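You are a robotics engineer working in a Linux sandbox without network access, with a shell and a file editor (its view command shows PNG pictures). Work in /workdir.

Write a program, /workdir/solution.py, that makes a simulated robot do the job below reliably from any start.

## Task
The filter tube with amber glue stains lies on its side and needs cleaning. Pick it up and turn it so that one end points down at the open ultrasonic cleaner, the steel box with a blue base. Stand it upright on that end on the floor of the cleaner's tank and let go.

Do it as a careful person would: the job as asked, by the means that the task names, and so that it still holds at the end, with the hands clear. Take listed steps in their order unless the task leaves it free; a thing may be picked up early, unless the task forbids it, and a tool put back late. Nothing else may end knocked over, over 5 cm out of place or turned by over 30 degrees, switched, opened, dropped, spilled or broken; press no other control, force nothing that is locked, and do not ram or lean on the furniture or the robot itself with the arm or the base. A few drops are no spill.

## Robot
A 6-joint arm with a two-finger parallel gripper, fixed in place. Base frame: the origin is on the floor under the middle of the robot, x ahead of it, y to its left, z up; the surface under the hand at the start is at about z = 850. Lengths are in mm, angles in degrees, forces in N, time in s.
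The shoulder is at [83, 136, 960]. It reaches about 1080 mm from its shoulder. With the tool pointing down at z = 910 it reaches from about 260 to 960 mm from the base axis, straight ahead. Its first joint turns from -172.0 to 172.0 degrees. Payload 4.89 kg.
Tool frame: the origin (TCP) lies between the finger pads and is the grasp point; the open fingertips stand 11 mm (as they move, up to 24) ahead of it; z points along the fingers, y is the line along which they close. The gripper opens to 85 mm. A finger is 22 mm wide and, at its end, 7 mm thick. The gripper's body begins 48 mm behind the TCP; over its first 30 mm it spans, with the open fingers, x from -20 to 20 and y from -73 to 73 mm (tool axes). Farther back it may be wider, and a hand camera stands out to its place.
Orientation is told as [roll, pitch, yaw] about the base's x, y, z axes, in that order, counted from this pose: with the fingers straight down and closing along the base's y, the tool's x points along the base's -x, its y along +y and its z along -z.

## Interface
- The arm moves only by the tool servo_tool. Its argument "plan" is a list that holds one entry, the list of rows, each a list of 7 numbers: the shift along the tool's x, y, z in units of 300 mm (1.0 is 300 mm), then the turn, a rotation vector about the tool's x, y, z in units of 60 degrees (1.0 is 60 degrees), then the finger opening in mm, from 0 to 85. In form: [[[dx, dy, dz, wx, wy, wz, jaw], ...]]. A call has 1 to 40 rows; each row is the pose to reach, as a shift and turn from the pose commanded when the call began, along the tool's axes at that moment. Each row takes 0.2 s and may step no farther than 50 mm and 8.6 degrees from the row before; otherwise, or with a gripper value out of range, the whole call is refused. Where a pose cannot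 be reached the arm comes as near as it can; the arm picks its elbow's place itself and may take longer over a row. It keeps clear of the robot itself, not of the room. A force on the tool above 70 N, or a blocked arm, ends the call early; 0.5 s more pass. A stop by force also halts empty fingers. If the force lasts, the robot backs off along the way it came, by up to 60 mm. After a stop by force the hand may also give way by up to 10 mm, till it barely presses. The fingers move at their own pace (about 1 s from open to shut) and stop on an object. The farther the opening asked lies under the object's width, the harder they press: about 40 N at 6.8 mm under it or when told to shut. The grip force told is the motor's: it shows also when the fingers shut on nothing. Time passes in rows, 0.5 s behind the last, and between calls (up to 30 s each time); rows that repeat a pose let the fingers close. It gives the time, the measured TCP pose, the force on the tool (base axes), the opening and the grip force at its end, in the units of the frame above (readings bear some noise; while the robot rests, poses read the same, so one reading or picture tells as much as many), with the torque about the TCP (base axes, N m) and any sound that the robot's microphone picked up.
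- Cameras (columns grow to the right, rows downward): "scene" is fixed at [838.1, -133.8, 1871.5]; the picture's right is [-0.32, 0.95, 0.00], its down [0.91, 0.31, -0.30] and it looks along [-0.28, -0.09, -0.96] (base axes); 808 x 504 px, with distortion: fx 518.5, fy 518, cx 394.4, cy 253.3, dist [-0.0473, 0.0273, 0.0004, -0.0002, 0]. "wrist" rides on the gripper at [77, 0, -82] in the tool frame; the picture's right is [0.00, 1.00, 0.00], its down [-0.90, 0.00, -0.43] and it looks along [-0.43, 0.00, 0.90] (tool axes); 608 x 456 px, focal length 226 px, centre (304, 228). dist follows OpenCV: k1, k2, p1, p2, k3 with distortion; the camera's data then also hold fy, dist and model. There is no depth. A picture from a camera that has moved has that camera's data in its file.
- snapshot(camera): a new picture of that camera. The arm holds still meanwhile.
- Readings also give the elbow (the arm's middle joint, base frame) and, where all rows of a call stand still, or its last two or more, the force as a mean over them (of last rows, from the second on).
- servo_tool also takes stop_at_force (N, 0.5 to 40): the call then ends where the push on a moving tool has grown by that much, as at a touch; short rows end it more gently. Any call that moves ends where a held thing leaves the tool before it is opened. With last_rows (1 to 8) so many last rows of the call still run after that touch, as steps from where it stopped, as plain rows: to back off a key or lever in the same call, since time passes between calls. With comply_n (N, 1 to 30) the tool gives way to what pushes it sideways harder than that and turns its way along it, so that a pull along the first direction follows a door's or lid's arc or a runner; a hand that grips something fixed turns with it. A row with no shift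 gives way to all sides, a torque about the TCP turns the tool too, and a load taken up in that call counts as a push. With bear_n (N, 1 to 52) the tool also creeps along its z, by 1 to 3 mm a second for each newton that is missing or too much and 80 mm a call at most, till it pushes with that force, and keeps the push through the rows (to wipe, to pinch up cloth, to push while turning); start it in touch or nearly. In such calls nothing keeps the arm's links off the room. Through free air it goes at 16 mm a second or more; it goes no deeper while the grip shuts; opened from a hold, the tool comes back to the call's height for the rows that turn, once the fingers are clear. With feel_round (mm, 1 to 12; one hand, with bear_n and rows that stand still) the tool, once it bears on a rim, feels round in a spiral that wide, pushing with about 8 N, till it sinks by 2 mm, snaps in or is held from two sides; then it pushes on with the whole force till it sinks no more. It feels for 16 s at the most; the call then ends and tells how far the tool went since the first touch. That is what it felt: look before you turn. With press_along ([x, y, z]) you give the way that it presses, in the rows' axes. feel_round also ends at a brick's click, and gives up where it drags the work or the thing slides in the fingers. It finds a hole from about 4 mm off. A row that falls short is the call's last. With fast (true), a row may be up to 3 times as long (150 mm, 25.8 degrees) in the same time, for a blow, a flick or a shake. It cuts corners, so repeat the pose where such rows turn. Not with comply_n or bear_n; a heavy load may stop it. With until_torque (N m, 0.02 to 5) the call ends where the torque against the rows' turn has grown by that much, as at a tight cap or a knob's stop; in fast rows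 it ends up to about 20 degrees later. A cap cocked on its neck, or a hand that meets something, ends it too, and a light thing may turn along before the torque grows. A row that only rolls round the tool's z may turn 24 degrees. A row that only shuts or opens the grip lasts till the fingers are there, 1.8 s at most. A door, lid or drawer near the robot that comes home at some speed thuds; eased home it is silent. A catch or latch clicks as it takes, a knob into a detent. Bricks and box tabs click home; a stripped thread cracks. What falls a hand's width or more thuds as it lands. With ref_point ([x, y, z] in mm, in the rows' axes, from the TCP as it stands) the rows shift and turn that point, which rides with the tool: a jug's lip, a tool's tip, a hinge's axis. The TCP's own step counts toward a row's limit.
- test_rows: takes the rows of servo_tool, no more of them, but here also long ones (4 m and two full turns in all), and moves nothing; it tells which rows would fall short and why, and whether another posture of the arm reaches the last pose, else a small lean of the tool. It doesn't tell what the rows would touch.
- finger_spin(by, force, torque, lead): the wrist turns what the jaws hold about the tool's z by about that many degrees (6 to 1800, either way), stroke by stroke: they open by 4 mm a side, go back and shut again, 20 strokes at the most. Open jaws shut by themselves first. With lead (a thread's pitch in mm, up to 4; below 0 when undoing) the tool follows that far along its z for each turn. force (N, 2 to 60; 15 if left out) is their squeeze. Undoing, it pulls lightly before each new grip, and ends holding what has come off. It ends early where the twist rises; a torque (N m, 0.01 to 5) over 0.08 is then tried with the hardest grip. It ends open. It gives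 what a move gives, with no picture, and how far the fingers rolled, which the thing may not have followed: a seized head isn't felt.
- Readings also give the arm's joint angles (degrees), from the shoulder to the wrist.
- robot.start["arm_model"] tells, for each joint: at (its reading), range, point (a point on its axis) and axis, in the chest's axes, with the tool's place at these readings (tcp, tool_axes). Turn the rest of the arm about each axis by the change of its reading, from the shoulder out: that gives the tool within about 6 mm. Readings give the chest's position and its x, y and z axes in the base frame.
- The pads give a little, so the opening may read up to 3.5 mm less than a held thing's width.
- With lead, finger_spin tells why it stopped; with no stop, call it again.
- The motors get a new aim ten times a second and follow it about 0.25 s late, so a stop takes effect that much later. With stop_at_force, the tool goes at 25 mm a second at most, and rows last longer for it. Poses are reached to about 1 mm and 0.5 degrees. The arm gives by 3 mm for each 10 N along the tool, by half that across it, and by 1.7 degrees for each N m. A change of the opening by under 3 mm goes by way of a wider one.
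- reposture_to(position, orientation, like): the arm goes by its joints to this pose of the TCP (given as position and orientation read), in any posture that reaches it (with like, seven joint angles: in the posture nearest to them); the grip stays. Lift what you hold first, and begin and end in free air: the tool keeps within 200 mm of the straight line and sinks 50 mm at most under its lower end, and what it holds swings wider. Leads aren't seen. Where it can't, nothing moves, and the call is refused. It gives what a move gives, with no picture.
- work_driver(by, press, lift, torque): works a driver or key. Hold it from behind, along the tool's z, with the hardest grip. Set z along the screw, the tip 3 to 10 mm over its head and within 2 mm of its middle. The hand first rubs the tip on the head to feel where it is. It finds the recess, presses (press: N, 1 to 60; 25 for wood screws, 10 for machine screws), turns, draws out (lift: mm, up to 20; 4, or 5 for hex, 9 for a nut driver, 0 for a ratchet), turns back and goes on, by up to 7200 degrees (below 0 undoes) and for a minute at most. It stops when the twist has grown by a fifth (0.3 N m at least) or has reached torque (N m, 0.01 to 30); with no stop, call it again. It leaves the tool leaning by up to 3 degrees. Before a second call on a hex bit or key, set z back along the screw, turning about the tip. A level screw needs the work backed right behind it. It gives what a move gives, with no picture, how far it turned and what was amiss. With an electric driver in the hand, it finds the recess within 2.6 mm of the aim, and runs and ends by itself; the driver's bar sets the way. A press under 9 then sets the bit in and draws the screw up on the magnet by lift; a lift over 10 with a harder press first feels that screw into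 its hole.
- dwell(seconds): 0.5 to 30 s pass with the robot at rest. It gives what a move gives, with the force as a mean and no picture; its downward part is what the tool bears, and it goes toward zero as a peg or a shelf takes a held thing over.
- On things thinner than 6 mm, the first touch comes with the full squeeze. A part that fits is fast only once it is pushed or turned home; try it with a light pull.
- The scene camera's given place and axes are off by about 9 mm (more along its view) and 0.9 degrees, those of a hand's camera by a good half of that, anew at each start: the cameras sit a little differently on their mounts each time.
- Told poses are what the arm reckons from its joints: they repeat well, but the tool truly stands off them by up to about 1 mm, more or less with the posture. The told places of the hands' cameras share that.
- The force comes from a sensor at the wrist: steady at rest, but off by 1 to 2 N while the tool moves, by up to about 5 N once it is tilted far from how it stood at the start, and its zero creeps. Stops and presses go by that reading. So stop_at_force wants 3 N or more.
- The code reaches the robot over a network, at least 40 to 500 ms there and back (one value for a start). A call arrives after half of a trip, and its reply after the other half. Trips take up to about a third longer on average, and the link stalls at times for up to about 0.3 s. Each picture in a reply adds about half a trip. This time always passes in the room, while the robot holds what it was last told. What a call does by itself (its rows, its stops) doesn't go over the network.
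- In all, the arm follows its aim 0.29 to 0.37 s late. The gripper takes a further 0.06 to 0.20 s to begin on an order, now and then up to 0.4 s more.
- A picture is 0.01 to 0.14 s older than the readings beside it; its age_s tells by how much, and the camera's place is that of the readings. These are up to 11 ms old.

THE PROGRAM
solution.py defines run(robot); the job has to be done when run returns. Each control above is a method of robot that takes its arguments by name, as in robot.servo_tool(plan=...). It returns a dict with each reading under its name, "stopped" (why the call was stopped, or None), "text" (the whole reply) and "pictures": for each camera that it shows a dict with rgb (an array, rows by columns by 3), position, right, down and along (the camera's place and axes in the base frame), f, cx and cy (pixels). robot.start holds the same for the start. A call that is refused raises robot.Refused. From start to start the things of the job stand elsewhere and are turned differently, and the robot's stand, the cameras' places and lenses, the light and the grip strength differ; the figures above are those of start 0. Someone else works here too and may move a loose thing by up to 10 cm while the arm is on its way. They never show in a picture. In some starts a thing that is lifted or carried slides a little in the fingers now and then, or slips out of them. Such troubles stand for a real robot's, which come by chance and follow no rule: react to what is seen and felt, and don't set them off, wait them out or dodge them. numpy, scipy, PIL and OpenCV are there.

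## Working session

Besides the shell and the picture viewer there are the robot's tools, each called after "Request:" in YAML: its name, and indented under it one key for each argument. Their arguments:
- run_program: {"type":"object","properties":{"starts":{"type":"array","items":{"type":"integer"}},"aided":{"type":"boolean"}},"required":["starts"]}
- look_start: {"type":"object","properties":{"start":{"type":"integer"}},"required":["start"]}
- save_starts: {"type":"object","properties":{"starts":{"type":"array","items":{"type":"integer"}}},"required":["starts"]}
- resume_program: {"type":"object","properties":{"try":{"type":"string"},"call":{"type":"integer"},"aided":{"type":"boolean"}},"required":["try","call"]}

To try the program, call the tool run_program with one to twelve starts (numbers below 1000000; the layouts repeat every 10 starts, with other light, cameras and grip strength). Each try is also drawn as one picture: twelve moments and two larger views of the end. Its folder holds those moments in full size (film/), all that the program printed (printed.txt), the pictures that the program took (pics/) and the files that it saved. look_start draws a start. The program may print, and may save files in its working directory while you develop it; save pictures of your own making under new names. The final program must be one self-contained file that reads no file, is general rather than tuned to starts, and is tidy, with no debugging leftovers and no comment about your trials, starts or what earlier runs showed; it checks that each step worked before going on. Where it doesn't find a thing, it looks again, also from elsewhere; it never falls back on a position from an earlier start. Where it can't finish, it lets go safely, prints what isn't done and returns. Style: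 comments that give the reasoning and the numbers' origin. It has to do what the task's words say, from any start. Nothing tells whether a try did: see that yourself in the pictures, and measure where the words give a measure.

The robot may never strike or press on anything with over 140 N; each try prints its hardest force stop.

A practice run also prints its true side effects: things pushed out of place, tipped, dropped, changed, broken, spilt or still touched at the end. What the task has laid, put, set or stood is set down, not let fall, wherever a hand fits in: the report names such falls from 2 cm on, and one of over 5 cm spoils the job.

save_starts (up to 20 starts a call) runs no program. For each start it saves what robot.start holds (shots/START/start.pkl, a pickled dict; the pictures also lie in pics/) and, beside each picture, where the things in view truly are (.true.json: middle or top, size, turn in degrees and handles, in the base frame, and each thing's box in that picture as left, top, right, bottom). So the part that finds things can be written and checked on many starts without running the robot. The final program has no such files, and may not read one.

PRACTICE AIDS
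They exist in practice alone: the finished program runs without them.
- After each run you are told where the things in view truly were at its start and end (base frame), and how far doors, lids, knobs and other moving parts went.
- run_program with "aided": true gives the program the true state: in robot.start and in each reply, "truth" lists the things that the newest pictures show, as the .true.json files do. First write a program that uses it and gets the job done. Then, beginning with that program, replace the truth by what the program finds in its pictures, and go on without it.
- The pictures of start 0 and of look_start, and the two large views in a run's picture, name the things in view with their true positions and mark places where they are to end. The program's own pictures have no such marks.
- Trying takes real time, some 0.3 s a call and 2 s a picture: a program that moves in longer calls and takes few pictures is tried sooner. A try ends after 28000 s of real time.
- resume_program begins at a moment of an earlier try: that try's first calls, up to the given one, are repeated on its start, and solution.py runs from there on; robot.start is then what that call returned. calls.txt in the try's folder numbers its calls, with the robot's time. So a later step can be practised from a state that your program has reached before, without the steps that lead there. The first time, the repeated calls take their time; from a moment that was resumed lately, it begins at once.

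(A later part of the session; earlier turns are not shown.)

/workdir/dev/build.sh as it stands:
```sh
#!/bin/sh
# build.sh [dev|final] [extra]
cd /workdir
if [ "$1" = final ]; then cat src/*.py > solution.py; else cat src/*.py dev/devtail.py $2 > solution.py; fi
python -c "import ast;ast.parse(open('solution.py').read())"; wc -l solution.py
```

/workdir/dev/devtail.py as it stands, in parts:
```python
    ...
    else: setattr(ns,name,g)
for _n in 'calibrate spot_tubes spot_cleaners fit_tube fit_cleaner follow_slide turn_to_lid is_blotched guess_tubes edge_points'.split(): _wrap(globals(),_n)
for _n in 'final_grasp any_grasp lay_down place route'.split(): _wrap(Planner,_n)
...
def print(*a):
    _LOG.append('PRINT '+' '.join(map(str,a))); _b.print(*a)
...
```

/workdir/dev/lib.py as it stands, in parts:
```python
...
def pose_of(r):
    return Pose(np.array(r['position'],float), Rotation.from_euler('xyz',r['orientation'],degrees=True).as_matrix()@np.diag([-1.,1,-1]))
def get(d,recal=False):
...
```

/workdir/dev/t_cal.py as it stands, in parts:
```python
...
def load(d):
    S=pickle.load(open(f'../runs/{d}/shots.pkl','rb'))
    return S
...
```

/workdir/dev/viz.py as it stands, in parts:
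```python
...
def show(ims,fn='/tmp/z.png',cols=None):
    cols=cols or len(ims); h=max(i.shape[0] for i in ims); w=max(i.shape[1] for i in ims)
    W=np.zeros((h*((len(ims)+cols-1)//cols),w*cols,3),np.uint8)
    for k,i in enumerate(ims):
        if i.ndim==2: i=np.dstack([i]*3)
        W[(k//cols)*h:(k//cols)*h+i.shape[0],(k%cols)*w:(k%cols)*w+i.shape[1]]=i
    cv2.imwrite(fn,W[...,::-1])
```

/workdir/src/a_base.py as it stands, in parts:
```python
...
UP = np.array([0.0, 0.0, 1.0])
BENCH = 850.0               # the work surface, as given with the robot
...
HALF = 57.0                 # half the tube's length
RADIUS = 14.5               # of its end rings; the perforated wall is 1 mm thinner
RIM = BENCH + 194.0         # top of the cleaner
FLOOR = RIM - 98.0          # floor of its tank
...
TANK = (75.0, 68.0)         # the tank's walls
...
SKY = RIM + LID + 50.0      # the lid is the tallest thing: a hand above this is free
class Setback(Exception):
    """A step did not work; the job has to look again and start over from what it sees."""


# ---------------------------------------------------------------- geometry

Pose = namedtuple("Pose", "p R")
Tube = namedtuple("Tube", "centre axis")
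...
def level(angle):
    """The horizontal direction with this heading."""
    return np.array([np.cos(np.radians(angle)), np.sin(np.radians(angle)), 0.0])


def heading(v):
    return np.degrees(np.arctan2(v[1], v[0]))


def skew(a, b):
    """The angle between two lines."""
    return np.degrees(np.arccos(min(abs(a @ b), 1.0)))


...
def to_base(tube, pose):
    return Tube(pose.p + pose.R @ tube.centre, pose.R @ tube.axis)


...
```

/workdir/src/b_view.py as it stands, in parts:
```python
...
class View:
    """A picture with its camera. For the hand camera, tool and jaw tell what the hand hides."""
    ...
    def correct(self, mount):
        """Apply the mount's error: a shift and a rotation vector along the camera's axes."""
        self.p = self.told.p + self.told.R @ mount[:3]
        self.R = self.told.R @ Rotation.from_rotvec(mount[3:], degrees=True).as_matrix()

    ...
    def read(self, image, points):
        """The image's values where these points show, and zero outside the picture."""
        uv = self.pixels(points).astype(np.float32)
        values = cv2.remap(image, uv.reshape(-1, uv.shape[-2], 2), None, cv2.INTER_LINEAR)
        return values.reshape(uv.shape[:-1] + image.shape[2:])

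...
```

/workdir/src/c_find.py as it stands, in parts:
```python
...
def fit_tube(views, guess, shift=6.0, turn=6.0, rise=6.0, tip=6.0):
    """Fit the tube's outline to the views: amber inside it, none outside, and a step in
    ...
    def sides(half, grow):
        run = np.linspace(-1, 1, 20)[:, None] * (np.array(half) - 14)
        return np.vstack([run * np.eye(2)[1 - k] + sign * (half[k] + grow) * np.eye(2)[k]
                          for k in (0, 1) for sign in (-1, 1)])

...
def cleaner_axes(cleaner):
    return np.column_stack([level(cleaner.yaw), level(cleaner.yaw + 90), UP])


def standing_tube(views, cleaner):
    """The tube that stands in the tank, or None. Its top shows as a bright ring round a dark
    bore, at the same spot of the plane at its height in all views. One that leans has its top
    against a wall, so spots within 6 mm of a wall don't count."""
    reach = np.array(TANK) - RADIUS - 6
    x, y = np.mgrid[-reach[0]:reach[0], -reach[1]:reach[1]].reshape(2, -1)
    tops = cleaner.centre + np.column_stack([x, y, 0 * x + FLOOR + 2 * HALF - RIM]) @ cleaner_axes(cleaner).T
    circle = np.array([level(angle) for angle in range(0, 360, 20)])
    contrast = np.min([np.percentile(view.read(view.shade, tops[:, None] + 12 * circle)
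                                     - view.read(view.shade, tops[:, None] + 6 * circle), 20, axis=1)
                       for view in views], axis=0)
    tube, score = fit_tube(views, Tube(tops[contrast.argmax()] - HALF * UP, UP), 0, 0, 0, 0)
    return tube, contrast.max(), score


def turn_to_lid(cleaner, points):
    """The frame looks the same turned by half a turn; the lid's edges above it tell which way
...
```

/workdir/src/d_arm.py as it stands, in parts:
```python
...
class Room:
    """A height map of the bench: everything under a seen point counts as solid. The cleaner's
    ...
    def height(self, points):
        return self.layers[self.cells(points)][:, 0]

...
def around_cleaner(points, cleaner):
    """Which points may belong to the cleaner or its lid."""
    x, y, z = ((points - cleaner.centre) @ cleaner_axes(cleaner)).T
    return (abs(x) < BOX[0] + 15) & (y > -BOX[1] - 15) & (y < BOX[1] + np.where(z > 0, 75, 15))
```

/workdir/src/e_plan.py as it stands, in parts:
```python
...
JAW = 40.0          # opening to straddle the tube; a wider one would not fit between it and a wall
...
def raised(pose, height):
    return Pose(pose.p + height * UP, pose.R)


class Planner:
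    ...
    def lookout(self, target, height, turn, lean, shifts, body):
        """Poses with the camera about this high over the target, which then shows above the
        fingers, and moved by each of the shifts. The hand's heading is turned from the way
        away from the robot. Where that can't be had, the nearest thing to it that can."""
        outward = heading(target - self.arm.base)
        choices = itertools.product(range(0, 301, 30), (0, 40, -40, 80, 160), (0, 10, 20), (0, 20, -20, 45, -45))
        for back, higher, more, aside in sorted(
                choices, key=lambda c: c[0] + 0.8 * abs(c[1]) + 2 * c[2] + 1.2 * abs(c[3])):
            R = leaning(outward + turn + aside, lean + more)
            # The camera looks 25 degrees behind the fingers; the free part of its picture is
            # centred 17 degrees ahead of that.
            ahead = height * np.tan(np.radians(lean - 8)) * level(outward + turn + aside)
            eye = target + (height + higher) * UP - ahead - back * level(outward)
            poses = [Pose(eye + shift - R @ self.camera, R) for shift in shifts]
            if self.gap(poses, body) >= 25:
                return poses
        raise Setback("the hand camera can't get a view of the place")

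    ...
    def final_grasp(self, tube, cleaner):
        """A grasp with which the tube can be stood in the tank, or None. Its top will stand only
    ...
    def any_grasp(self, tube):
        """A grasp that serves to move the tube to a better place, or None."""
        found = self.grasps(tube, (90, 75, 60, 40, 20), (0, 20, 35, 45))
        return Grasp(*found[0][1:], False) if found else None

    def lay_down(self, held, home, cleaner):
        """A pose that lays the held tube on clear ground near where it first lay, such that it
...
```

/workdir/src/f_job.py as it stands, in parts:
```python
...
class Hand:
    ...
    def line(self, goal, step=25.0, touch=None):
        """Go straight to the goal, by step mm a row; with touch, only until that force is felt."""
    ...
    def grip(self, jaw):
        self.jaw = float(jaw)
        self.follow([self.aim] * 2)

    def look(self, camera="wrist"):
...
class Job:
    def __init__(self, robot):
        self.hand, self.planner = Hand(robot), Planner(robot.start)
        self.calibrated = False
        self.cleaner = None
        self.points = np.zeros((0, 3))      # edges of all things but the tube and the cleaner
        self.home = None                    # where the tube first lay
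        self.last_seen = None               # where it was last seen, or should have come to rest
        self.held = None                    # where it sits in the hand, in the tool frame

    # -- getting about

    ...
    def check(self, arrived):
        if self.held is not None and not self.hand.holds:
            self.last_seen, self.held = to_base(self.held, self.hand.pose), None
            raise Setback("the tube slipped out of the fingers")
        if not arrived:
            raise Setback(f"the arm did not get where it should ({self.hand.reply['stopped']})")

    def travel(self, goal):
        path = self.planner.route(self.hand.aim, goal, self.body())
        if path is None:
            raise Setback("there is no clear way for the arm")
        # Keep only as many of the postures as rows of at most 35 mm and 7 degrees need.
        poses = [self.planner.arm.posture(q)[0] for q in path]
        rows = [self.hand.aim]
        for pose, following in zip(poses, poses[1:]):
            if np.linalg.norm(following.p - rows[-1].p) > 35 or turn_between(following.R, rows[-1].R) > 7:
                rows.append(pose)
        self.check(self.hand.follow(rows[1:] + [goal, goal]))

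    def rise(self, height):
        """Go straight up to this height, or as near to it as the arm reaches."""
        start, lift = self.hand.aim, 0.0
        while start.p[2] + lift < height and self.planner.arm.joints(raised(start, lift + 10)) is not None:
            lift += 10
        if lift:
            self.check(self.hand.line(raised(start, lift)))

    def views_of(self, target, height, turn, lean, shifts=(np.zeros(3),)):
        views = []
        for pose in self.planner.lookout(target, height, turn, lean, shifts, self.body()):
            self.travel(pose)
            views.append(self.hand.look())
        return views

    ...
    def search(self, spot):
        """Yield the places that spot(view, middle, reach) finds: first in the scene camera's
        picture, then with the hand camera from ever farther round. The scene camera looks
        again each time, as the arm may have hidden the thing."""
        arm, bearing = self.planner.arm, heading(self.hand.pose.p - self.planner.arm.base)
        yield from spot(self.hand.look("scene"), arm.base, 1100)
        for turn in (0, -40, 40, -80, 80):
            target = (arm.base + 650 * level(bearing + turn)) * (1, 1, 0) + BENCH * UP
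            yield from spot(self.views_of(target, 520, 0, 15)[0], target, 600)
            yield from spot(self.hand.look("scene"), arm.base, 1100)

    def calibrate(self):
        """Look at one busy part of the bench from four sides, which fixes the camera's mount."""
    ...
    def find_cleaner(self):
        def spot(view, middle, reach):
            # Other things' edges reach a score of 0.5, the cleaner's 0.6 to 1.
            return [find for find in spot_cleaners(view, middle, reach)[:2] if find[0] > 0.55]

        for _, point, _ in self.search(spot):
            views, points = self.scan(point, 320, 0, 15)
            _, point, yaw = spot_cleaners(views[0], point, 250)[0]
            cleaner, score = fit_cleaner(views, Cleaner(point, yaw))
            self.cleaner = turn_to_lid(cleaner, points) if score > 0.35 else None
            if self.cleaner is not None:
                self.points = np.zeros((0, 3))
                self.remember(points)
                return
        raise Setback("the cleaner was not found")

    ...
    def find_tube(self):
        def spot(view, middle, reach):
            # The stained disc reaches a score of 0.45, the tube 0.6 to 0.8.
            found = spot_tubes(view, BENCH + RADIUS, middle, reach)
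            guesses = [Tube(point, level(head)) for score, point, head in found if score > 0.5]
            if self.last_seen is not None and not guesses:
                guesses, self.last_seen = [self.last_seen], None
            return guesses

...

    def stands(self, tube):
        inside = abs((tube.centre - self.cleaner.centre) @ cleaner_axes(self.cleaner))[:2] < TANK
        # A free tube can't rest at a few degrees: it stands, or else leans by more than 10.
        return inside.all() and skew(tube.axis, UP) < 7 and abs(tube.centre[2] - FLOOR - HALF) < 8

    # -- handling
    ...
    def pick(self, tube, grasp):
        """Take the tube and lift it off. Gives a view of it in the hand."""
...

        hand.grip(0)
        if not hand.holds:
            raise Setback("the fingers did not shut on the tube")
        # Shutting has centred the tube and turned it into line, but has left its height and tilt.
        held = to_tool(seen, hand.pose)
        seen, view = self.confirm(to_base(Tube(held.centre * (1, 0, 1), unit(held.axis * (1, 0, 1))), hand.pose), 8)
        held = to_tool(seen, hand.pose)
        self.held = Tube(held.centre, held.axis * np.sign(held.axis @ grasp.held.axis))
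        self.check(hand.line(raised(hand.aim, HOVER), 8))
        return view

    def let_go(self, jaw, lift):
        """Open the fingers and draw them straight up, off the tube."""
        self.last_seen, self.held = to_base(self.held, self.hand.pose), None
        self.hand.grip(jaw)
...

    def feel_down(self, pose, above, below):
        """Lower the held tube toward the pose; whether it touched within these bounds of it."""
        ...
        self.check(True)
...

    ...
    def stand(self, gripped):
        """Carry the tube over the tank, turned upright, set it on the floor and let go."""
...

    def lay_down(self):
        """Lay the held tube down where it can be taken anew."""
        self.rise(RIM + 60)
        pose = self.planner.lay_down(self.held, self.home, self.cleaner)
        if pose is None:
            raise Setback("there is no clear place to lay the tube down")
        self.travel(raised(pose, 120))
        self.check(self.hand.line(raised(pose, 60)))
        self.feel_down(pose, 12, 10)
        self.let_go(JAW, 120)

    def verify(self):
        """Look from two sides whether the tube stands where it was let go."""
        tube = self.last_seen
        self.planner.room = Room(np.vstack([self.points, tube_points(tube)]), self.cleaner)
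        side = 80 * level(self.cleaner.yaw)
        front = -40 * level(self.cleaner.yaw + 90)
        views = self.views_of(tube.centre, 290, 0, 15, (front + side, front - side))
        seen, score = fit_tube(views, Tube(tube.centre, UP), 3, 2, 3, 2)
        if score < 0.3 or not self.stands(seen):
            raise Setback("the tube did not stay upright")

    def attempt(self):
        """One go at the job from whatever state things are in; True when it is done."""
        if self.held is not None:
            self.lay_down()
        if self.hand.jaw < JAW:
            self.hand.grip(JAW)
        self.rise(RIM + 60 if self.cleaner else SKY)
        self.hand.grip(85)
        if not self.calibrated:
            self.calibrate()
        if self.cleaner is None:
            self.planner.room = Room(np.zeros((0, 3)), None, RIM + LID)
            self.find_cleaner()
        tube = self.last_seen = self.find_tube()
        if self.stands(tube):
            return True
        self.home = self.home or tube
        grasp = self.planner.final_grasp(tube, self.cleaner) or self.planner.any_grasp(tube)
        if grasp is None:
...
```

```bash
cd /workdir && python - <<'EOF'
import re
def sub(fn, old, new):
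    s=open(fn).read(); assert s.count(old)==1,(fn,old,s.count(old)); open(fn,'w').write(s.replace(old,new))
sub('src/a_base.py','''    """A step did not work; the job has to look again and start over from what it sees."""
''','''    """A step did not work; the job has to look again and start over from what it sees."""


class NoWay(Setback):
    """A move could not be planned, and so nothing has moved."""
''')
sub('src/c_find.py','''    tube, score = fit_tube(views, Tube(tops[contrast.argmax()] - HALF * UP, UP), 0, 0, 0, 0)
    return tube, contrast.max(), score
''','''    tube, score = fit_tube(views, Tube(tops[contrast.argmax()] - HALF * UP, UP), 0, 0, 0, 0)
    # A standing tube gives a contrast over 1 and a score over 0.5; an empty tank 0.2 for both.
    return tube if contrast.max() > 0.6 and score > 0.35 else None
''')
sub('src/e_plan.py','raise Setback("the hand camera','raise NoWay("the hand camera')
f='src/f_job.py'
sub(f,'raise Setback("there is no clear way','raise NoWay("there is no clear way')
sub(f,'''        self.calibrated = False
        self.cleaner = None
''','''        self.bearing = heading(self.hand.aim.p - self.planner.arm.base)     # of the work place
        self.calibrated = False
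        self.cleaner = None
        self.cleaner_moved = False
''')
sub(f,'''        self.held = None                    # where it sits in the hand, in the tool frame
''','''        self.held = None                    # where it sits in the hand, in the tool frame
        self.taken_at = None                # the pose in which it was taken
''')
sub(f,'''            self.last_seen, self.held = to_base(self.held, self.hand.pose), None
            raise Setback("the tube slipped out of the fingers")
''','''            tube, self.held = to_base(self.held, self.hand.pose), None
            ground = self.planner.room.height(tube.centre[None])[0]
            self.last_seen = Tube(np.r_[tube.centre[:2], ground + RADIUS], level(heading(tube.axis)))
            raise Setback("the tube slipped out of the fingers")
''')
sub(f,'''        arm, bearing = self.planner.arm, heading(self.hand.pose.p - self.planner.arm.base)
        yield from spot(self.hand.look("scene"), arm.base, 1100)
        for turn in (0, -40, 40, -80, 80):
            target = (arm.base + 650 * level(bearing + turn)) * (1, 1, 0) + BENCH * UP
            yield from spot(self.views_of(target, 520, 0, 15)[0], target, 600)
            yield from spot(self.hand.look("scene"), arm.base, 1100)
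''','''        base = self.planner.arm.base
        yield from spot(self.hand.look("scene"), base, 1100)
        for turn in (0, -35, 35, -70, 70):
            target = (base + 650 * level(self.bearing + turn)) * (1, 1, 0) + BENCH * UP
            try:
                view, = self.views_of(target, 520, 0, 15)
            except NoWay:
                continue
            yield from spot(view, target, 600)
            yield from spot(self.hand.look("scene"), base, 1100)
''')
sub(f,'''    def stands(self, tube):
        inside = abs((tube.centre - self.cleaner.centre) @ cleaner_axes(self.cleaner))[:2] < TANK
        # A free tube can't rest at a few degrees: it stands, or else leans by more than 10.
        return inside.all() and skew(tube.axis, UP) < 7 and abs(tube.centre[2] - FLOOR - HALF) < 8
''','''    def stands(self):
        """Whether the tube stands in the tank, seen from two sides."""
        along, back, _ = cleaner_axes(self.cleaner).T
        views = self.views_of(self.cleaner.centre, 250, 0, 15, (80 * along - 40 * back, -80 * along - 40 * back))
        return standing_tube(views, self.cleaner) is not None
''')
sub(f,'''        self.held = Tube(held.centre, held.axis * np.sign(held.axis @ grasp.held.axis))
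''','''        self.held = Tube(held.centre, held.axis * np.sign(held.axis @ grasp.held.axis))
        self.taken_at = hand.pose
''')
sub(f,'''                self.cleaner = None
                raise Setback("the cleaner is not where it was")''','''                self.cleaner_moved = True
                raise Setback("the cleaner is not where it was")''')
s=open(f).read()
i=s.index('    def lay_down(self):')
s=s[:i]+'''    def lay_down(self):
        """Lay the held tube down where it can be taken anew, or else where it was taken."""
        self.rise(RIM + 60)
        pose = self.planner.lay_down(self.held, self.home, self.cleaner) or self.taken_at
        self.travel(raised(pose, 120))
        self.check(self.hand.line(raised(pose, 60)))
        self.feel_down(pose, 12, 10)
        self.let_go(JAW, 120)

    def clear_hand(self):
        """Put down what the hand holds, and take the open hand up, clear of everything."""
        if self.held is not None:
            self.lay_down()
        if self.hand.jaw < JAW:
            self.hand.grip(JAW)
        self.rise(RIM + 80)
        self.hand.grip(85)

    def attempt(self):
        """One go at the job from whatever state things are in; True when it is done."""
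        self.clear_hand()
        if self.cleaner is None or self.cleaner_moved:
            self.planner.room = Room()
            self.rise(SKY)
            if not self.calibrated:
                self.calibrate()
            self.find_cleaner()
        if self.last_seen and around_cleaner(self.last_seen.centre, self.cleaner) and self.stands():
            return True
        tube = self.last_seen = self.find_tube()
        self.home = self.home or tube
        grasp = self.planner.final_grasp(tube, self.cleaner) or self.planner.any_grasp(tube)
        if grasp is None:
            raise Setback("the fingers can't get at the tube where it lies")
        view = self.pick(tube, grasp)
        if not grasp.final:
            return False
        self.stand((view, self.held))
        if not self.stands():
            raise Setback("the tube did not stay upright")
        return True


def run(robot):
    job = Job(robot)
    for _ in range(9):
        try:
            if job.attempt():
                print("Done: the tube stands upright on the floor of the cleaner's tank.")
                return
        except (Setback, robot.Refused) as setback:
            print(f"Setback: {setback}.")
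    try:
        job.clear_hand()
    except (Setback, robot.Refused) as setback:
        print(f"The hand could not be taken clear: {setback}.")
    print("Not done: the tube does not stand in the cleaner's tank.")
'''
open(f,'w').write(s)
sub(f,'''            self.cleaner = turn_to_lid(cleaner, points) if score > 0.35 else None
            if self.cleaner is not None:
                self.points = np.zeros((0, 3))
''','''            cleaner = turn_to_lid(cleaner, points) if score > 0.35 else None
            if cleaner is not None:
                self.cleaner, self.cleaner_moved, self.points = cleaner, False, np.zeros((0, 3))
''')
sub('dev/devtail.py',"guess_tubes edge_points'","guess_tubes edge_points standing_tube'")
EOF
dev/build.sh dev; ls runs | tail -5
```

```text
1291 solution.py
006_start5
006_start6
006_start8
006_start9
007_start1
```

Request:
run_program:
  starts: [0,1,2,3]
  aided: true

```text
start 0: the program ran to its end; ended at 520 s after 287 calls; force stops 0; side effects: none; picture: runs/008_start0/film.png
truly, at the start (base frame, mm): used filter screen middle [562.0, -506.0, 868.0], turned 45.0 degrees; cleaner lid middle [802.0, 36.0, 1132.0], turned to 105.0 degrees (shut 0.0, open 105.0); ultrasonic cleaner plug middle [727.0, 150.0, 950.0], turned 45.0 degrees; coil tester plug middle [493.0, -83.0, 950.0], turned 45.0 degrees; ultrasonic cleaner cord middle [734.0, 74.0, 865.0]; coil tester cord middle [530.0, -126.0, 865.0]; coil test key middle [686.0, -177.0, 900.0], slid to -0.0 (shut 0.0, open 2.0); ultrasonic cleaner middle [851.0, -62.0, 947.0], turned 27.0 degrees; coil tester middle [643.0, -191.0, 888.0], turned 45.0 degrees; pulse counter plug middle [394.0, -182.0, 950.0], turned 45.0 degrees; cleaner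 timer dial middle [850.0, -174.0, 892.0], turned to 0.0 degrees (shut 0.0, open 180.0); encoder wheel crank middle [526.0, -314.0, 914.0], turned to 0.0 degrees (shut 0.0, open 360.0)
truly, at the end (base frame, mm): used filter screen middle [585.0, -487.0, 869.0], turned -97.0 degrees; steel parts tray middle [601.0, -467.0, 859.0], turned 45.0 degrees; used strainer disc middle [614.0, -433.0, 855.0], turned 45.0 degrees; gauge plunger middle [922.0, -512.0, 988.0], slid to -0.0 (shut 0.0, open 25.0); parts scale middle [767.0, -633.0, 859.0], turned 45.0 degrees; wire basket middle [785.0, -346.0, 897.0], turned 45.0 degrees; thickness gauge middle [905.0, -495.0, 925.0], turned 45.0 degrees; encoder wheel crank middle [526.0, -314.0, 914.0], turned to 0.0 degrees (shut 0.0, open 360.0); parts scale tare button middle [867.0, -655.0, 869.0], slid to -0.0 (shut 0.0, open 2.0); counter zero key middle [450.0, -349.0, 912.0], slid to -0.0 (shut 0.0, open 2.0); glue valve nozzle middle [1029.0, -470.0, 935.0], turned 55.0 degrees; coil test key middle [686.0, -177.0, 900.0], slid to -0.0 (shut 0.0, open 2.0); coil tester middle [643.0, -191.0, 888.0], turned 45.0 degrees; needle case lid middle [420.0, -728.0, 863.0], turned to -0.0 degrees (shut 0.0, open 170.0); valve needle middle [419.0, -728.0, 856.0], turned 46.0 degrees; needle case middle [419.0, -728.0, 855.0], turned 46.0 degrees
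truly, parts that move: cleaner lid turns from 0 (shut) to 105 (open) degrees: 105 at the start, 105 to 105 on the way, 105 at the end; coil test key slides from 0 (shut) to 2 (open) mm: -0 at the start, -0 to -0 on the way, -0 at the end; cleaner timer dial turns from 0 (shut) to 180 (open) degrees: 0 at the start, 0 to 0 on the way, 0 at the end; encoder wheel crank turns from 0 (shut) to 360 (open) degrees: 0 at the start, 0 to 0 on the way, 0 at the end; counter zero key slides from 0 (shut) to 2 (open) mm: -0 at the start, -0 to -0 on the way, -0 at the end; nozzle case lid turns from 0 (shut) to 170 (open) degrees: -0 at the start, -0 to -0 on the way, -0 at the end; needle case lid turns from 0 (shut) to 170 (open) degrees: -0 at the start, -0 to -0 on the way, -0 at the end; nozzle case lid turns from 0 (shut) to 170 (open) degrees: -0 at the start, -0 to -0 on the way, -0 at the end
Setback: the tube is not where it was.
Setback: the tube is not where it was.
Setback: the tube is not where it was.
Setback: the tube is not where it was.
Setback: the tube is not where it was.
Setback: the tube is not where it was.
Setback: the fingers can't get at the tube where it lies.
Setback: the tube is not where it was.
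Setback: the tube is not where it was.
Not done: the tube does not stand in the cleaner's tank.

start 1: the program ran to its end; ended at 667 s after 418 calls; force stops 0; side effects: none; picture: runs/008_start1/film.png
truly, at the start (base frame, mm): used filter screen middle [526.0, -542.0, 868.0], turned 45.0 degrees; ultrasonic cleaner plug middle [692.0, 114.0, 950.0], turned 45.0 degrees; coil tester plug middle [458.0, -119.0, 950.0], turned 45.0 degrees
truly, at the end (base frame, mm): used filter screen middle [556.0, -534.0, 869.0], turned -96.0 degrees; steel parts tray middle [566.0, -502.0, 859.0], turned 45.0 degrees; used strainer disc middle [578.0, -468.0, 855.0], turned 45.0 degrees; gauge plunger middle [887.0, -547.0, 988.0], slid to -0.0 (shut 0.0, open 25.0); parts scale middle [732.0, -668.0, 859.0], turned 45.0 degrees; encoder wheel crank middle [490.0, -349.0, 914.0], turned to 0.0 degrees (shut 0.0, open 360.0); wire basket middle [750.0, -382.0, 897.0], turned 45.0 degrees; counter zero key middle [415.0, -384.0, 912.0], slid to -0.0 (shut 0.0, open 2.0); thickness gauge middle [870.0, -531.0, 925.0], turned 45.0 degrees; parts scale tare button middle [831.0, -690.0, 869.0], slid to -0.0 (shut 0.0, open 2.0); needle case lid middle [384.0, -764.0, 863.0], turned to -0.0 degrees (shut 0.0, open 170.0); nozzle case lid middle [346.0, -716.0, 869.0], turned to -0.0 degrees (shut 0.0, open 170.0); cleaning wire tube middle [346.0, -716.0, 865.0], turned 2.0 degrees; valve needle middle [384.0, -764.0, 856.0], turned 46.0 degrees; needle case middle [384.0, -764.0, 855.0], turned 46.0 degrees; glue nozzle middle [345.0, -715.0, 857.0], turned 47.0 degrees
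truly, parts that move: coil test key slides from 0 (shut) to 2 (open) mm: -0 at the start, -0 to -0 on the way, -0 at the end; encoder wheel crank turns from 0 (shut) to 360 (open) degrees: 0 at the start, 0 to 0 on the way, 0 at the end; cleaner lid turns from 0 (shut) to 105 (open) degrees: 105 at the start, 105 to 105 on the way, 105 at the end; cleaner start key slides from 0 (shut) to 2 (open) mm: -0 at the start, -0 to -0 on the way, -0 at the end; cleaner timer dial turns from 0 (shut) to 180 (open) degrees: 0 at the start, 0 to 0 on the way, 0 at the end; counter zero key slides from 0 (shut) to 2 (open) mm: -0 at the start, -0 to -0 on the way, -0 at the end; air pump knob slides from 0 (shut) to 60 (open) mm: -0 at the start, -0 to -0 on the way, -0 at the end; nozzle case lid turns from 0 (shut) to 170 (open) degrees: -0 at the start, -0 to -0 on the way, -0 at the end
Setback: the tube is not where it was.
Setback: the tube is not where it was.
Setback: the tube is not where it was.
Setback: the tube is not where it was.
Setback: the tube is not where it was.
Setback: the tube is not where it was.
Setback: the tube is not where it was.
Setback: the tube is not where it was.
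Setback: the tube is not where it was.
Not done: the tube does not stand in the cleaner's tank.

start 2: the program ran to its end; ended at 539 s after 244 calls; force stops 0; side effects: none; picture: runs/008_start2/film.png
truly, at the start (base frame, mm): used filter screen middle [805.0, -561.0, 868.0], turned 90.0 degrees; cleaner lid middle [556.0, -72.0, 1132.0], turned to 105.0 degrees (shut 0.0, open 105.0); coil tester plug middle [458.0, -310.0, 950.0], turned 90.0 degrees; ultrasonic cleaner plug middle [458.0, 20.0, 950.0], turned 90.0 degrees; pulse counter plug middle [458.0, -450.0, 950.0], turned 90.0 degrees; coil test key middle [660.0, -240.0, 900.0], slid to -0.0 (shut 0.0, open 2.0); coil tester cord middle [514.0, -315.0, 865.0]; coil tester middle [640.0, -280.0, 888.0], turned 90.0 degrees; ultrasonic cleaner middle [620.0, 18.0, 947.0], turned 145.0 degrees; ultrasonic cleaner cord middle [522.0, -43.0, 867.0]; encoder wheel crank middle [644.0, -450.0, 914.0], turned to 0.0 degrees (shut 0.0, open 360.0)
truly, at the end (base frame, mm): used filter screen middle [805.0, -561.0, 868.0], turned 90.0 degrees; steel parts tray middle [805.0, -505.0, 859.0], turned 90.0 degrees; nozzle case lid middle [802.0, -811.0, 869.0], turned to -0.0 degrees (shut 0.0, open 170.0); nozzle case middle [801.0, -811.0, 856.0], turned 92.0 degrees; counter zero key middle [615.0, -528.0, 912.0], slid to -0.0 (shut 0.0, open 2.0); needle case lid middle [862.0, -818.0, 863.0], turned to -0.0 degrees (shut 0.0, open 170.0); used strainer disc middle [790.0, -472.0, 855.0], turned 90.0 degrees; needle case middle [862.0, -818.0, 855.0], turned 91.0 degrees; valve needle middle [862.0, -818.0, 856.0], turned 91.0 degrees; nozzle case lid middle [805.0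, -862.0, 869.0], turned to -0.0 degrees (shut 0.0, open 170.0); encoder wheel crank middle [644.0, -450.0, 914.0], turned to 0.0 degrees (shut 0.0, open 360.0); cleaning wire tube middle [804.0, -863.0, 865.0], turned 47.0 degrees; glue nozzle middle [803.0, -862.0, 857.0], turned 92.0 degrees; nozzle case middle [805.0, -862.0, 856.0], turned 92.0 degrees; needle case lid middle [865.0, -866.0, 863.0], turned to -0.0 degrees (shut 0.0, open 170.0); solenoid coil middle [751.0, -881.0, 864.0], turned 93.0 degrees
truly, parts that move: cleaner lid turns from 0 (shut) to 105 (open) degrees: 105 at the start, 105 to 105 on the way, 105 at the end; coil test key slides from 0 (shut) to 2 (open) mm: -0 at the start, -0 to -0 on the way, -0 at the end; encoder wheel crank turns from 0 (shut) to 360 (open) degrees: 0 at the start, 0 to 0 on the way, 0 at the end; cleaner timer dial turns from 0 (shut) to 180 (open) degrees: 0 at the start, 0 to 0 on the way, 0 at the end; counter zero key slides from 0 (shut) to 2 (open) mm: -0 at the start, -0 to -0 on the way, -0 at the end; nozzle case lid turns from 0 (shut) to 170 (open) degrees: -0 at the start, -0 to -0 on the way, -0 at the end; needle case lid turns from 0 (shut) to 170 (open) degrees: -0 at the start, -0 to -0 on the way, -0 at the end; nozzle case lid turns from 0 (shut) to 170 (open) degrees: -0 at the start, -0 to -0 on the way, -0 at the end
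Setback: the tube is not where it was.
Setback: the tube is not where it was.
Setback: the tube is not where it was.
Setback: the tube is not where it was.
Setback: the tube is not where it was.
Setback: the tube is not where it was.
Setback: the tube is not where it was.
Setback: the tube is not where it was.
Setback: the tube is not where it was.
Not done: the tube does not stand in the cleaner's tank.

start 3: the program ran to its end; ended at 144 s after 68 calls; force stops 0; side effects: none; picture: runs/008_start3/film.png
truly, at the start (base frame, mm): used filter screen middle [455.0, -542.0, 868.0], turned 45.0 degrees; cleaner lid middle [709.0, 48.0, 1132.0], turned to 105.0 degrees (shut 0.0, open 105.0); ultrasonic cleaner plug middle [621.0, 114.0, 950.0], turned 45.0 degrees; coil tester plug middle [387.0, -119.0, 950.0], turned 45.0 degrees; coil test key middle [580.0, -212.0, 900.0], slid to -0.0 (shut 0.0, open 2.0); ultrasonic cleaner cord middle [638.0, 49.0, 865.0]; ultrasonic cleaner middle [788.0, -30.0, 947.0], turned 45.0 degrees; coil tester middle [537.0, -226.0, 888.0], turned 45.0 degrees; coil tester cord middle [423.0, -161.0, 865.0]; pulse counter plug middle [288.0, -218.0, 950.0], turned 45.0 degrees; cleaner timer dial middle [822.0, -137.0, 892.0], turned to 0.0 degrees (shut 0.0, open 180.0); encoder wheel crank middle [420.0, -349.0, 914.0], turned to 0.0 degrees (shut 0.0, open 360.0); sponge middle [806.0, -269.0, 866.0]
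truly, at the end (base frame, mm): used filter screen middle [782.0, -38.0, 1003.0], turned 147.0 degrees; cleaner lid middle [709.0, 48.0, 1132.0], turned to 105.0 degrees (shut 0.0, open 105.0); ultrasonic cleaner middle [788.0, -30.0, 947.0], turned 45.0 degrees; coil test key middle [580.0, -212.0, 900.0], slid to -0.0 (shut 0.0, open 2.0); cleaner timer dial middle [822.0, -137.0, 892.0], turned to 0.0 degrees (shut 0.0, open 180.0); ultrasonic cleaner plug middle [621.0, 114.0, 950.0], turned 45.0 degrees; coil tester middle [537.0, -226.0, 888.0], turned 45.0 degrees; sponge middle [806.0, -269.0, 866.0]; coil tester plug middle [387.0, -119.0, 950.0], turned 45.0 degrees; ultrasonic cleaner cord middle [638.0, 49.0, 865.0]; wire basket middle [679.0, -382.0, 897.0], turned 45.0 degrees; parts brush middle [926.0, -149.0, 867.0], turned 37.0 degrees; filter housing cap middle [937.0, -364.0, 965.0], turned 45.0 degrees; air pump knob middle [1050.0, -251.0, 1042.0], slid to -0.0 (shut 0.0, open 60.0); coil tester cord middle [423.0, -161.0, 865.0]; encoder wheel crank middle [420.0, -349.0, 914.0], turned to 0.0 degrees (shut 0.0, open 360.0)
truly, parts that move: cleaner lid turns from 0 (shut) to 105 (open) degrees: 105 at the start, 105 to 105 on the way, 105 at the end; coil test key slides from 0 (shut) to 2 (open) mm: -0 at the start, -0 to -0 on the way, -0 at the end; cleaner timer dial turns from 0 (shut) to 180 (open) degrees: 0 at the start, 0 to 0 on the way, 0 at the end; encoder wheel crank turns from 0 (shut) to 360 (open) degrees: 0 at the start, 0 to 0 on the way, 0 at the end; gauge plunger slides from 0 (shut) to 25 (open) mm: -0 at the start, -0 to -0 on the way, -0 at the end; counter zero key slides from 0 (shut) to 2 (open) mm: -0 at the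 start, -0 to -0 on the way, -0 at the end; nozzle case lid turns from 0 (shut) to 170 (open) degrees: -0 at the start, -0 to -0 on the way, -0 at the end; needle case lid turns from 0 (shut) to 170 (open) degrees: -0 at the start, -0 to -0 on the way, -0 at the end
Setback: the tube did not stay upright.
Done: the tube stands upright on the floor of the cleaner's tank.
```

```bash
cd /workdir && head -120 runs/008_start2/log.txt | cut -c1-230
```

```text
1 t1.3 n2 [480.5, -211.0, 1240.0] F[0.5, 0.0, -0.1] T[-0.01, 0.08, 0.01] w85.1 q[-43, -3, 79, 75, 90, -43] mean force: [0.54, 0.21, -0.07]
2 t2.9 n3 [480.3, -210.7, 1270.3] F[1.0, -0.7, 0.2] T[0.11, 0.14, -0.01] w85.1 q[-43, -2, 73, 71, 90, -43] 
3 snap scene ([805.0, -561.0, 868.0], 90.0, 90)
  spot_tubes -> ((0.69, [ 782.6 -577.5  864.5], 0), (0.43, [ 769.71 -484.42  864.5 ], 70), (0.20, [ 943.62 -205.06  864.5 ], 40), (0.16, [  865.1 -1060.    864.5], 90)) [0.6s]
  spot_cleaners -> ((0.91, [6.0416e+02 2.6000e-01 1.0410e+03], 144), (0.49, [ 332.1  -36.  1041. ], 0), (0.46, [ 552.43  -70.93 1041.  ], 144), (0.43, [ 912.1 -876.  1041. ], 0)) [0.6s]
  route -> arr(38, 6) [0.0s]
4 t6.7 n8 [667.3, -184.4, 1287.0] F[-0.2, -0.2, 0.1] T[0.01, -0.05, 0.0] w85.1 q[-27, 35, 17, 44, 94, -27] 
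5 snap wrist ([805.0, -561.0, 868.0], 90.0, 90)
  route -> arr(33, 6) [0.0s]
6 t11.4 n18 [623.8, 35.4, 1271.5] F[0.5, -1.4, 1.1] T[0.27, 0.03, -0.07] w85.1 q[2, 15, 55, 65, 119, -77] 
7 snap wrist ([805.0, -561.0, 868.0], 90.0, 90)
  route -> arr(149, 6) [0.1s]
8 t20.5 n40 [402.2, -110.4, 1255.0] F[0.8, -0.1, 0.3] T[0.04, 0.13, -0.02] w85.1 q[-46, -31, 102, 88, 81, 102] 
9 t23.4 n11 [376.6, -111.7, 1231.6] F[0.4, -0.6, 1.0] T[0.12, 0.12, 0.0] w85.1 q[-57, -43, 113, 94, 71, 145] 
10 snap wrist ([805.0, -561.0, 868.0], 90.0, 90)
  route -> arr(65, 6) [0.0s]
11 t27.3 n14 [479.2, -381.1, 1270.8] F[1.6, 1.1, 0.8] T[-0.21, 0.24, 0.06] w85.1 q[-66, 18, 49, 48, 66, 48] 
12 snap wrist ([805.0, -561.0, 868.0], 90.0, 90)
  calibrate -> [  16.46 -109.06   -9.34   -3.62   -1.63   -1.16] [1.1s]
13 snap scene ([805.0, -561.0, 868.0], 90.0, 90)
  spot_cleaners -> ((0.89, [6.0416e+02 2.6000e-01 1.0410e+03], 144), (0.48, [ 332.1  -64.  1041. ], 0), (0.46, [ 552.43  -70.93 1041.  ], 144), (0.42, [ 912.1 -876.  1041. ], 0)) [0.5s]
  route -> arr(75, 6) [0.0s]
14 t32.7 n13 [511.3, -0.7, 1263.2] F[0.8, 0.2, -0.5] T[-0.04, 0.09, -0.02] w85.1 q[-20, -15, 90, 89, 84, 160] 
15 snap wrist ([805.0, -561.0, 868.0], 90.0, 90)
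  route -> arr(5, 6) [0.0s]
16 t34.3 n3 [466.1, -0.3, 1262.8] F[1.5, 0.6, 0.5] T[-0.06, 0.24, -0.03] w85.1 q[-23, -21, 94, 86, 84, 157] 
17 snap wrist ([805.0, -561.0, 868.0], 90.0, 90)
  route -> arr(7, 6) [0.0s]
18 t36.1 n4 [511.8, 44.9, 1262.9] F[0.1, 0.0, 0.0] T[-0.02, 0.0, 0.0] w85.1 q[-13, -14, 89, 89, 86, 167] 
19 snap wrist ([805.0, -561.0, 868.0], 90.0, 90)
  edge_points -> arr(2942, 3) [2.0s]
  spot_cleaners -> ((0.67, [ 699.02    1.41 1041.  ], 56), (0.42, [ 465.42 -229.5  1041.  ], 96), (0.41, [ 851.37  -29.89 1041.  ], 40), (0.41, [ 608.69 -289.88 1041.  ], 56)) [0.0s]
  fit_cleaner -> (C[ 699.8   -1.4 1044. ] 55.0, 0.47) [0.1s]
  turn_to_lid -> C[ 699.8   -1.4 1044. ] 235.0 [0.0s]
20 snap scene ([805.0, -561.0, 868.0], 90.0, 90)
  spot_tubes -> ((0.72, [ 782.6 -577.5  864.5], 0), (0.43, [ 769.71 -484.42  864.5 ], 70), (0.20, [ 943.45 -204.45  864.5 ], 70), (0.17, [  865.1 -1060.    864.5], 90)) [0.6s]
  route -> arr(43, 6) [0.0s]
21 t45.6 n27 [728.9, -575.3, 1204.8] F[0.8, 0.2, 0.0] T[-0.01, 0.11, -0.03] w85.1 q[-56, 45, 26, 93, 65, 132] 
22 snap wrist ([805.0, -561.0, 868.0], 90.0, 90)
  route -> arr(12, 6) [0.0s]
23 t47.4 n3 [693.8, -546.4, 1204.5] F[0.9, -0.7, 0.4] T[0.1, 0.15, 0.04] w85.1 q[-57, 35, 44, 100, 65, 131] 
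24 snap wrist ([805.0, -561.0, 868.0], 90.0, 90)
  route -> arr(10, 6) [0.0s]
25 t48.9 n3 [757.2, -539.1, 1204.4] F[0.4, -0.4, 0.2] T[0.07, 0.07, 0.0] w85.1 q[-52, 44, 29, 96, 66, 135] 
26 snap wrist ([805.0, -561.0, 868.0], 90.0, 90)
  edge_points -> arr(8097, 3) [2.1s]
  spot_tubes -> ((0.75, [ 887.6 -572.5  864.5], 0), (0.41, [ 867.42 -483.33  864.5 ], 70), (0.16, [ 947.6 -570.   864.5], 0), (0.15, [ 820.5  -561.85  864.5 ], 150)) [0.0s]
  route -> arr(202, 6) [0.1s]
27 t60.3 n40 [828.6, -521.6, 1042.0] F[0.1, -0.7, 0.7] T[0.14, 0.05, 0.03] w85.1 q[-42, 50, 42, 120, 91, -103] 
28 t63.5 n12 [841.4, -508.2, 1006.1] F[-0.3, -0.2, 1.3] T[0.12, 0.03, 0.0] w85.1 q[-39, 51, 46, 127, 97, -166] 
29 snap wrist ([805.0, -561.0, 868.0], 90.0, 90)
  route -> arr(10, 6) [0.0s]
30 t65.1 n3 [803.9, -482.7, 1005.9] F[0.0, -0.3, 1.3] T[0.15, 0.06, 0.0] w85.1 q[-39, 44, 60, 133, 97, -166] 
31 snap wrist ([805.0, -561.0, 868.0], 90.0, 90)
  route -> arr(11, 6) [0.0s]
32 t66.8 n3 [866.5, -471.0, 1005.5] F[-0.5, -0.4, 1.3] T[0.16, -0.01, 0.02] w85.1 q[-36, 52, 44, 126, 99, -163] 
33 snap wrist ([805.0, -561.0, 868.0], 90.0, 90)
  route -> arr(11, 6) [0.0s]
34 t68.6 n4 [841.4, -408.2, 1005.7] F[-0.4, -0.9, 0.5] T[0.19, -0.02, 0.03] w85.1 q[-33, 44, 60, 132, 100, -161] 
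35 snap wrist ([805.0, -561.0, 868.0], 90.0, 90)
  route -> arr(27, 6) [0.0s]
36 t71.2 n8 [841.3, -608.7, 1005.6] F[0.0, -0.7, 1.3] T[0.19, 0.06, 0.01] w85.1 q[-44, 65, 20, 115, 95, -171] 
37 snap wrist ([805.0, -561.0, 868.0], 90.0, 90)
  edge_points -> arr(4040, 3) [1.3s]
  guess_tubes -> (T[ 825.  -605.4  867.7] h-107.8 e5.2, T[ 842.5 -543.4  866.5] h111.4 e10.1, T[ 875.8 -649.4  878.9] h43.4 e13.0) [0.0s]
  fit_tube -> (T[ 865.  -548.2  882.9] h37.5 e13.8, 0.26) [0.3s]
  fit_tube -> (T[ 865.7 -548.8  885.4] h37.8 e15.0, 0.26) [0.3s]
  fit_tube -> (T[ 817.1 -604.1  875.8] h-98.2 e-3.8, 0.30) [0.3s]
  fit_tube -> (T[ 815.2 -604.4  870.8] h-95.5 e7.6, 0.31) [0.3s]
  fit_tube -> (T[ 841.9 -525.2  841.1] h109.3 e-48.1, 0.29) [0.3s]
  fit_tube -> (T[ 834.6 -524.1  839.5] h109.4 e-52.4, 0.33) [0.3s]
  fit_tube -> (T[ 849.9 -646.1  884.6] h1.4 e0.6, 0.71) [0.3s]
  fit_tube -> (T[ 850.4 -646.   884.1] h1.1 e0.8, 0.72) [0.3s]
  is_blotched -> True [0.0s]
  fit_tube -> (T[ 850.6 -646.   884.2] h1.1 e0.0, 0.71) [0.3s]
  study -> T[ 850.6 -646.   884.2] h1.1 e0.0 [6.5s]
  place -> (P[ 689.3    5.9 1049. ] h-35 l54 s-1, 12.50) [0.3s]
  final_grasp -> (P[ 804.6 -646.9  897. ] h1 l36 s1, T[29.7 -0.  37.3] h0.0 e36.0, True) [0.4s]
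  route -> arr(200, 6) [0.1s]
38 t84.6 n40 [813.6, -639.7, 1007.9] F[0.6, 0.3, 0.6] T[0.0, 0.15, -0.04] w85.1 q[-53, 67, 14, 105, 67, 68] 
39 t87.6 n11 [804.9, -647.1, 1016.7] F[0.6, -0.2, -0.1] T[0.04, 0.09, 0.01] w85.1 q[-55, 68, 13, 103, 60, 129] 
40 t89.5 n2 [805.0, -647.0, 1016.7] F[1.4, -0.1, -0.9] T[0.03, 0.11, 0.0] w40.8 q[-55, 68, 13, 103, 60, 129] mean force: [1.19, -0.27, -0.58]
41 t93.7 n17 [804.9, -646.7, 937.2] F[0.6, 0.3, 1.3] T[0.0, 0.19, -0.02] w40.8 q[-55, 67, 27, 116, 60, 129] 
42 snap wrist ([805.0, -561.0, 868.0], 90.0, 90)
  fit_tube -> (T[ 855.9 -638.2  884.2] h0.6 e0.0, 0.22) [0.1s]
PRINT Setback: the tube is not where it was.
43 t95.8 n5 [804.8, -646.9, 1017.0] F[0.8, -0.4, 0.9] T[0.07, 0.18, 0.02] w40.8 q[-55, 68, 13, 103, 60, 129] 
44 t97.8 n2 [804.8, -646.9, 1017.0] F[0.9, 0.0, 0.9] T[0.03, 0.19, 0.0] w85.1 q[-55, 68, 13, 103, 60, 128] mean force: [0.91, -0.18, 0.58]
45 snap scene ([805.0, -561.0, 868.0], 90.0, 90)
  spot_tubes -> ((0.69, [ 782.6 -577.5  864.5], 0), (0.43, [ 769.71 -484.42  864.5 ], 70), (0.20, [ 943.45 -204.45  864.5 ], 70), (0.17, [  867.6 -1060.    864.5], 90)) [0.5s]
  route -> arr(16, 6) [0.0s]
46 t101.1 n9 [729.0, -574.8, 1204.7] F[1.6, -0.9, 0.3] T[0.13, 0.22, 0.05] w85.1 q[-56, 45, 26, 92, 65, 132] 
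47 snap wrist ([805.0, -561.0, 868.0], 90.0, 90)
  route -> arr(12, 6) [0.0s]
48 t102.8 n3 [693.9, -547.0, 1204.9] F[0.4, -0.1, 0.2] T[0.04, 0.08, 0.0] w85.1 q[-57, 35, 44, 99, 64, 130] 
49 snap wrist ([805.0, -561.0, 868.0], 90.0, 90)
  route -> arr(10, 6) [0.0s]
50 t104.3 n3 [757.0, -539.1, 1204.5] F[0.2, 0.8, 0.5] T[-0.08, 0.08, -0.08] w85.1 q[-53, 44, 29, 95, 66, 135] 
51 snap wrist ([805.0, -561.0, 868.0], 90.0, 90)
  edge_points -> arr(6693, 3) [1.8s]
  spot_tubes -> ((0.74, [ 885.1 -572.5  864.5], 0), (0.41, [ 867.42 -483.33  864.5 ], 70), (0.16, [ 945.1 -570.   864.5], 0), (0.15, [ 824.12 -605.81  864.5 ], 50)) [0.0s]
  route -> arr(202, 6) [0.1s]
52 t115.3 n40 [826.8, -521.3, 1041.8] F[0.1, -0.4, 1.5] T[0.13, 0.08, 0.01] w85.1 q[-42, 50, 43, 120, 91, -103] 
53 t118.5 n12 [838.6, -508.6, 1005.4] F[-0.1, -0.6, 0.9] T[0.16, 0.04, 0.02] w85.1 q[-39, 51, 47, 127, 97, -166] 
54 snap wrist ([805.0, -561.0, 868.0], 90.0, 90)
  route -> arr(10, 6) [0.0s]
55 t120.1 n3 [802.3, -482.6, 1006.0] F[-0.3, -1.1, 0.5] T[0.2, 0.0, 0.04] w85.1 q[-39, 44, 60, 133, 97, -166] 
56 snap wrist ([805.0, -561.0, 868.0], 90.0, 90)
  route -> arr(11, 6) [0.0s]
57 t121.7 n3 [863.9, -471.1, 1005.4] F[-0.6, -0.5, 0.3] T[0.11, -0.06, 0.02] w85.1 q[-36, 52, 45, 126, 99, -163] 
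58 snap wrist ([805.0, -561.0, 868.0], 90.0, 90)
  route -> arr(11, 6) [0.0s]
59 t123.5 n4 [838.5, -408.5, 1006.3] F[-0.4, -0.8, 0.5] T[0.15, -0.03, 0.04] w85.1 q[-33, 43, 60, 133, 100, -161] 
60 snap wrist ([805.0, -561.0, 868.0], 90.0, 90)
  route -> arr(27, 6) [0.0s]
61 t126.1 n8 [838.4, -607.8, 1005.3] F[0.0, -0.8, 0.0] T[0.13, 0.03, 0.02] w85.1 q[-44, 64, 22, 116, 95, -171] 
62 snap wrist ([805.0, -561.0, 868.0], 90.0, 90)
  edge_points -> arr(3519, 3) [1.2s]
  guess_tubes -> (T[ 838.  -596.4  870.7] h-96.0 e8.4, T[ 869.3 -652.8  876.9] h-163.3 e0.9) [0.0s]
  fit_tube -> (T[ 868.8 -552.7  893.4] h35.8 e26.4, 0.22) [0.3s]
```

```bash
cd /workdir && grep calibrate runs/008_*/log.txt runs/007*/log.txt; cat >> dev/lib.py <<'EOF'
def calls(d):
    return pickle.load(open(f'/workdir/runs/{d}/calls.pkl','rb'))
def cview(C,i,mount=None):
    n,k,r=C[i]
    if k.get('camera')=='scene': return View(r['pictures']['scene'])
    last=next(c[2] for c in C[i::-1] if 'position' in c[2] and c[0]!='snapshot')
    v=View(r['pictures']['wrist'],pose_of(last),last['width'])
    if mount is not None: v.correct(mount)
    return v
def wrists(C): return [i for i,c in enumerate(C) if c[0]=='snapshot' and c[1]['camera']=='wrist']
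EOF
cat > dev/t16.py <<'EOF'
from lib import *
ims=[]
for s in range(4):
    C=calls(f'008_start{s}'); V=[cview(C,i) for i in wrists(C)[:4]]
    ims+=[cv2.resize(v.rgb,None,fx=.7,fy=.7) for v in V]
show(ims,4)
EOF
cd dev && python t16.py
```

```text
runs/008_start0/log.txt:  calibrate -> [  16.37 -108.86   -9.91   -3.53   -2.62   -0.45] [1.2s]
runs/008_start1/log.txt:  calibrate -> [  16.38 -108.56   -7.45    0.2    -1.48   -1.23] [1.5s]
runs/008_start2/log.txt:  calibrate -> [  16.46 -109.06   -9.34   -3.62   -1.63   -1.16] [1.1s]
runs/008_start3/log.txt:  calibrate -> [-0.17 -1.02 -0.59  0.41 -0.24  0.13] [0.9s]grep: runs/007*/log.txt: No such file or directory
Traceback (most recent call last):
  File "/workdir/dev/t16.py", line 6, in <module>
    show(ims,4)
    ~~~~^^^^^^^
  File "/workdir/dev/viz.py", line 32, in show
    cv2.imwrite(fn,W[...,::-1])
    ~~~~~~~~~~~^^^^^^^^^^^^^^^^
cv2.error: OpenCV(4.12.0) :-1: error: (-5:Bad argument) in function 'imwrite'
> Overload resolution failed:
>  - Expected 'filename' to be a str or path-like object
>  - Expected 'filename' to be a str or path-like object
```

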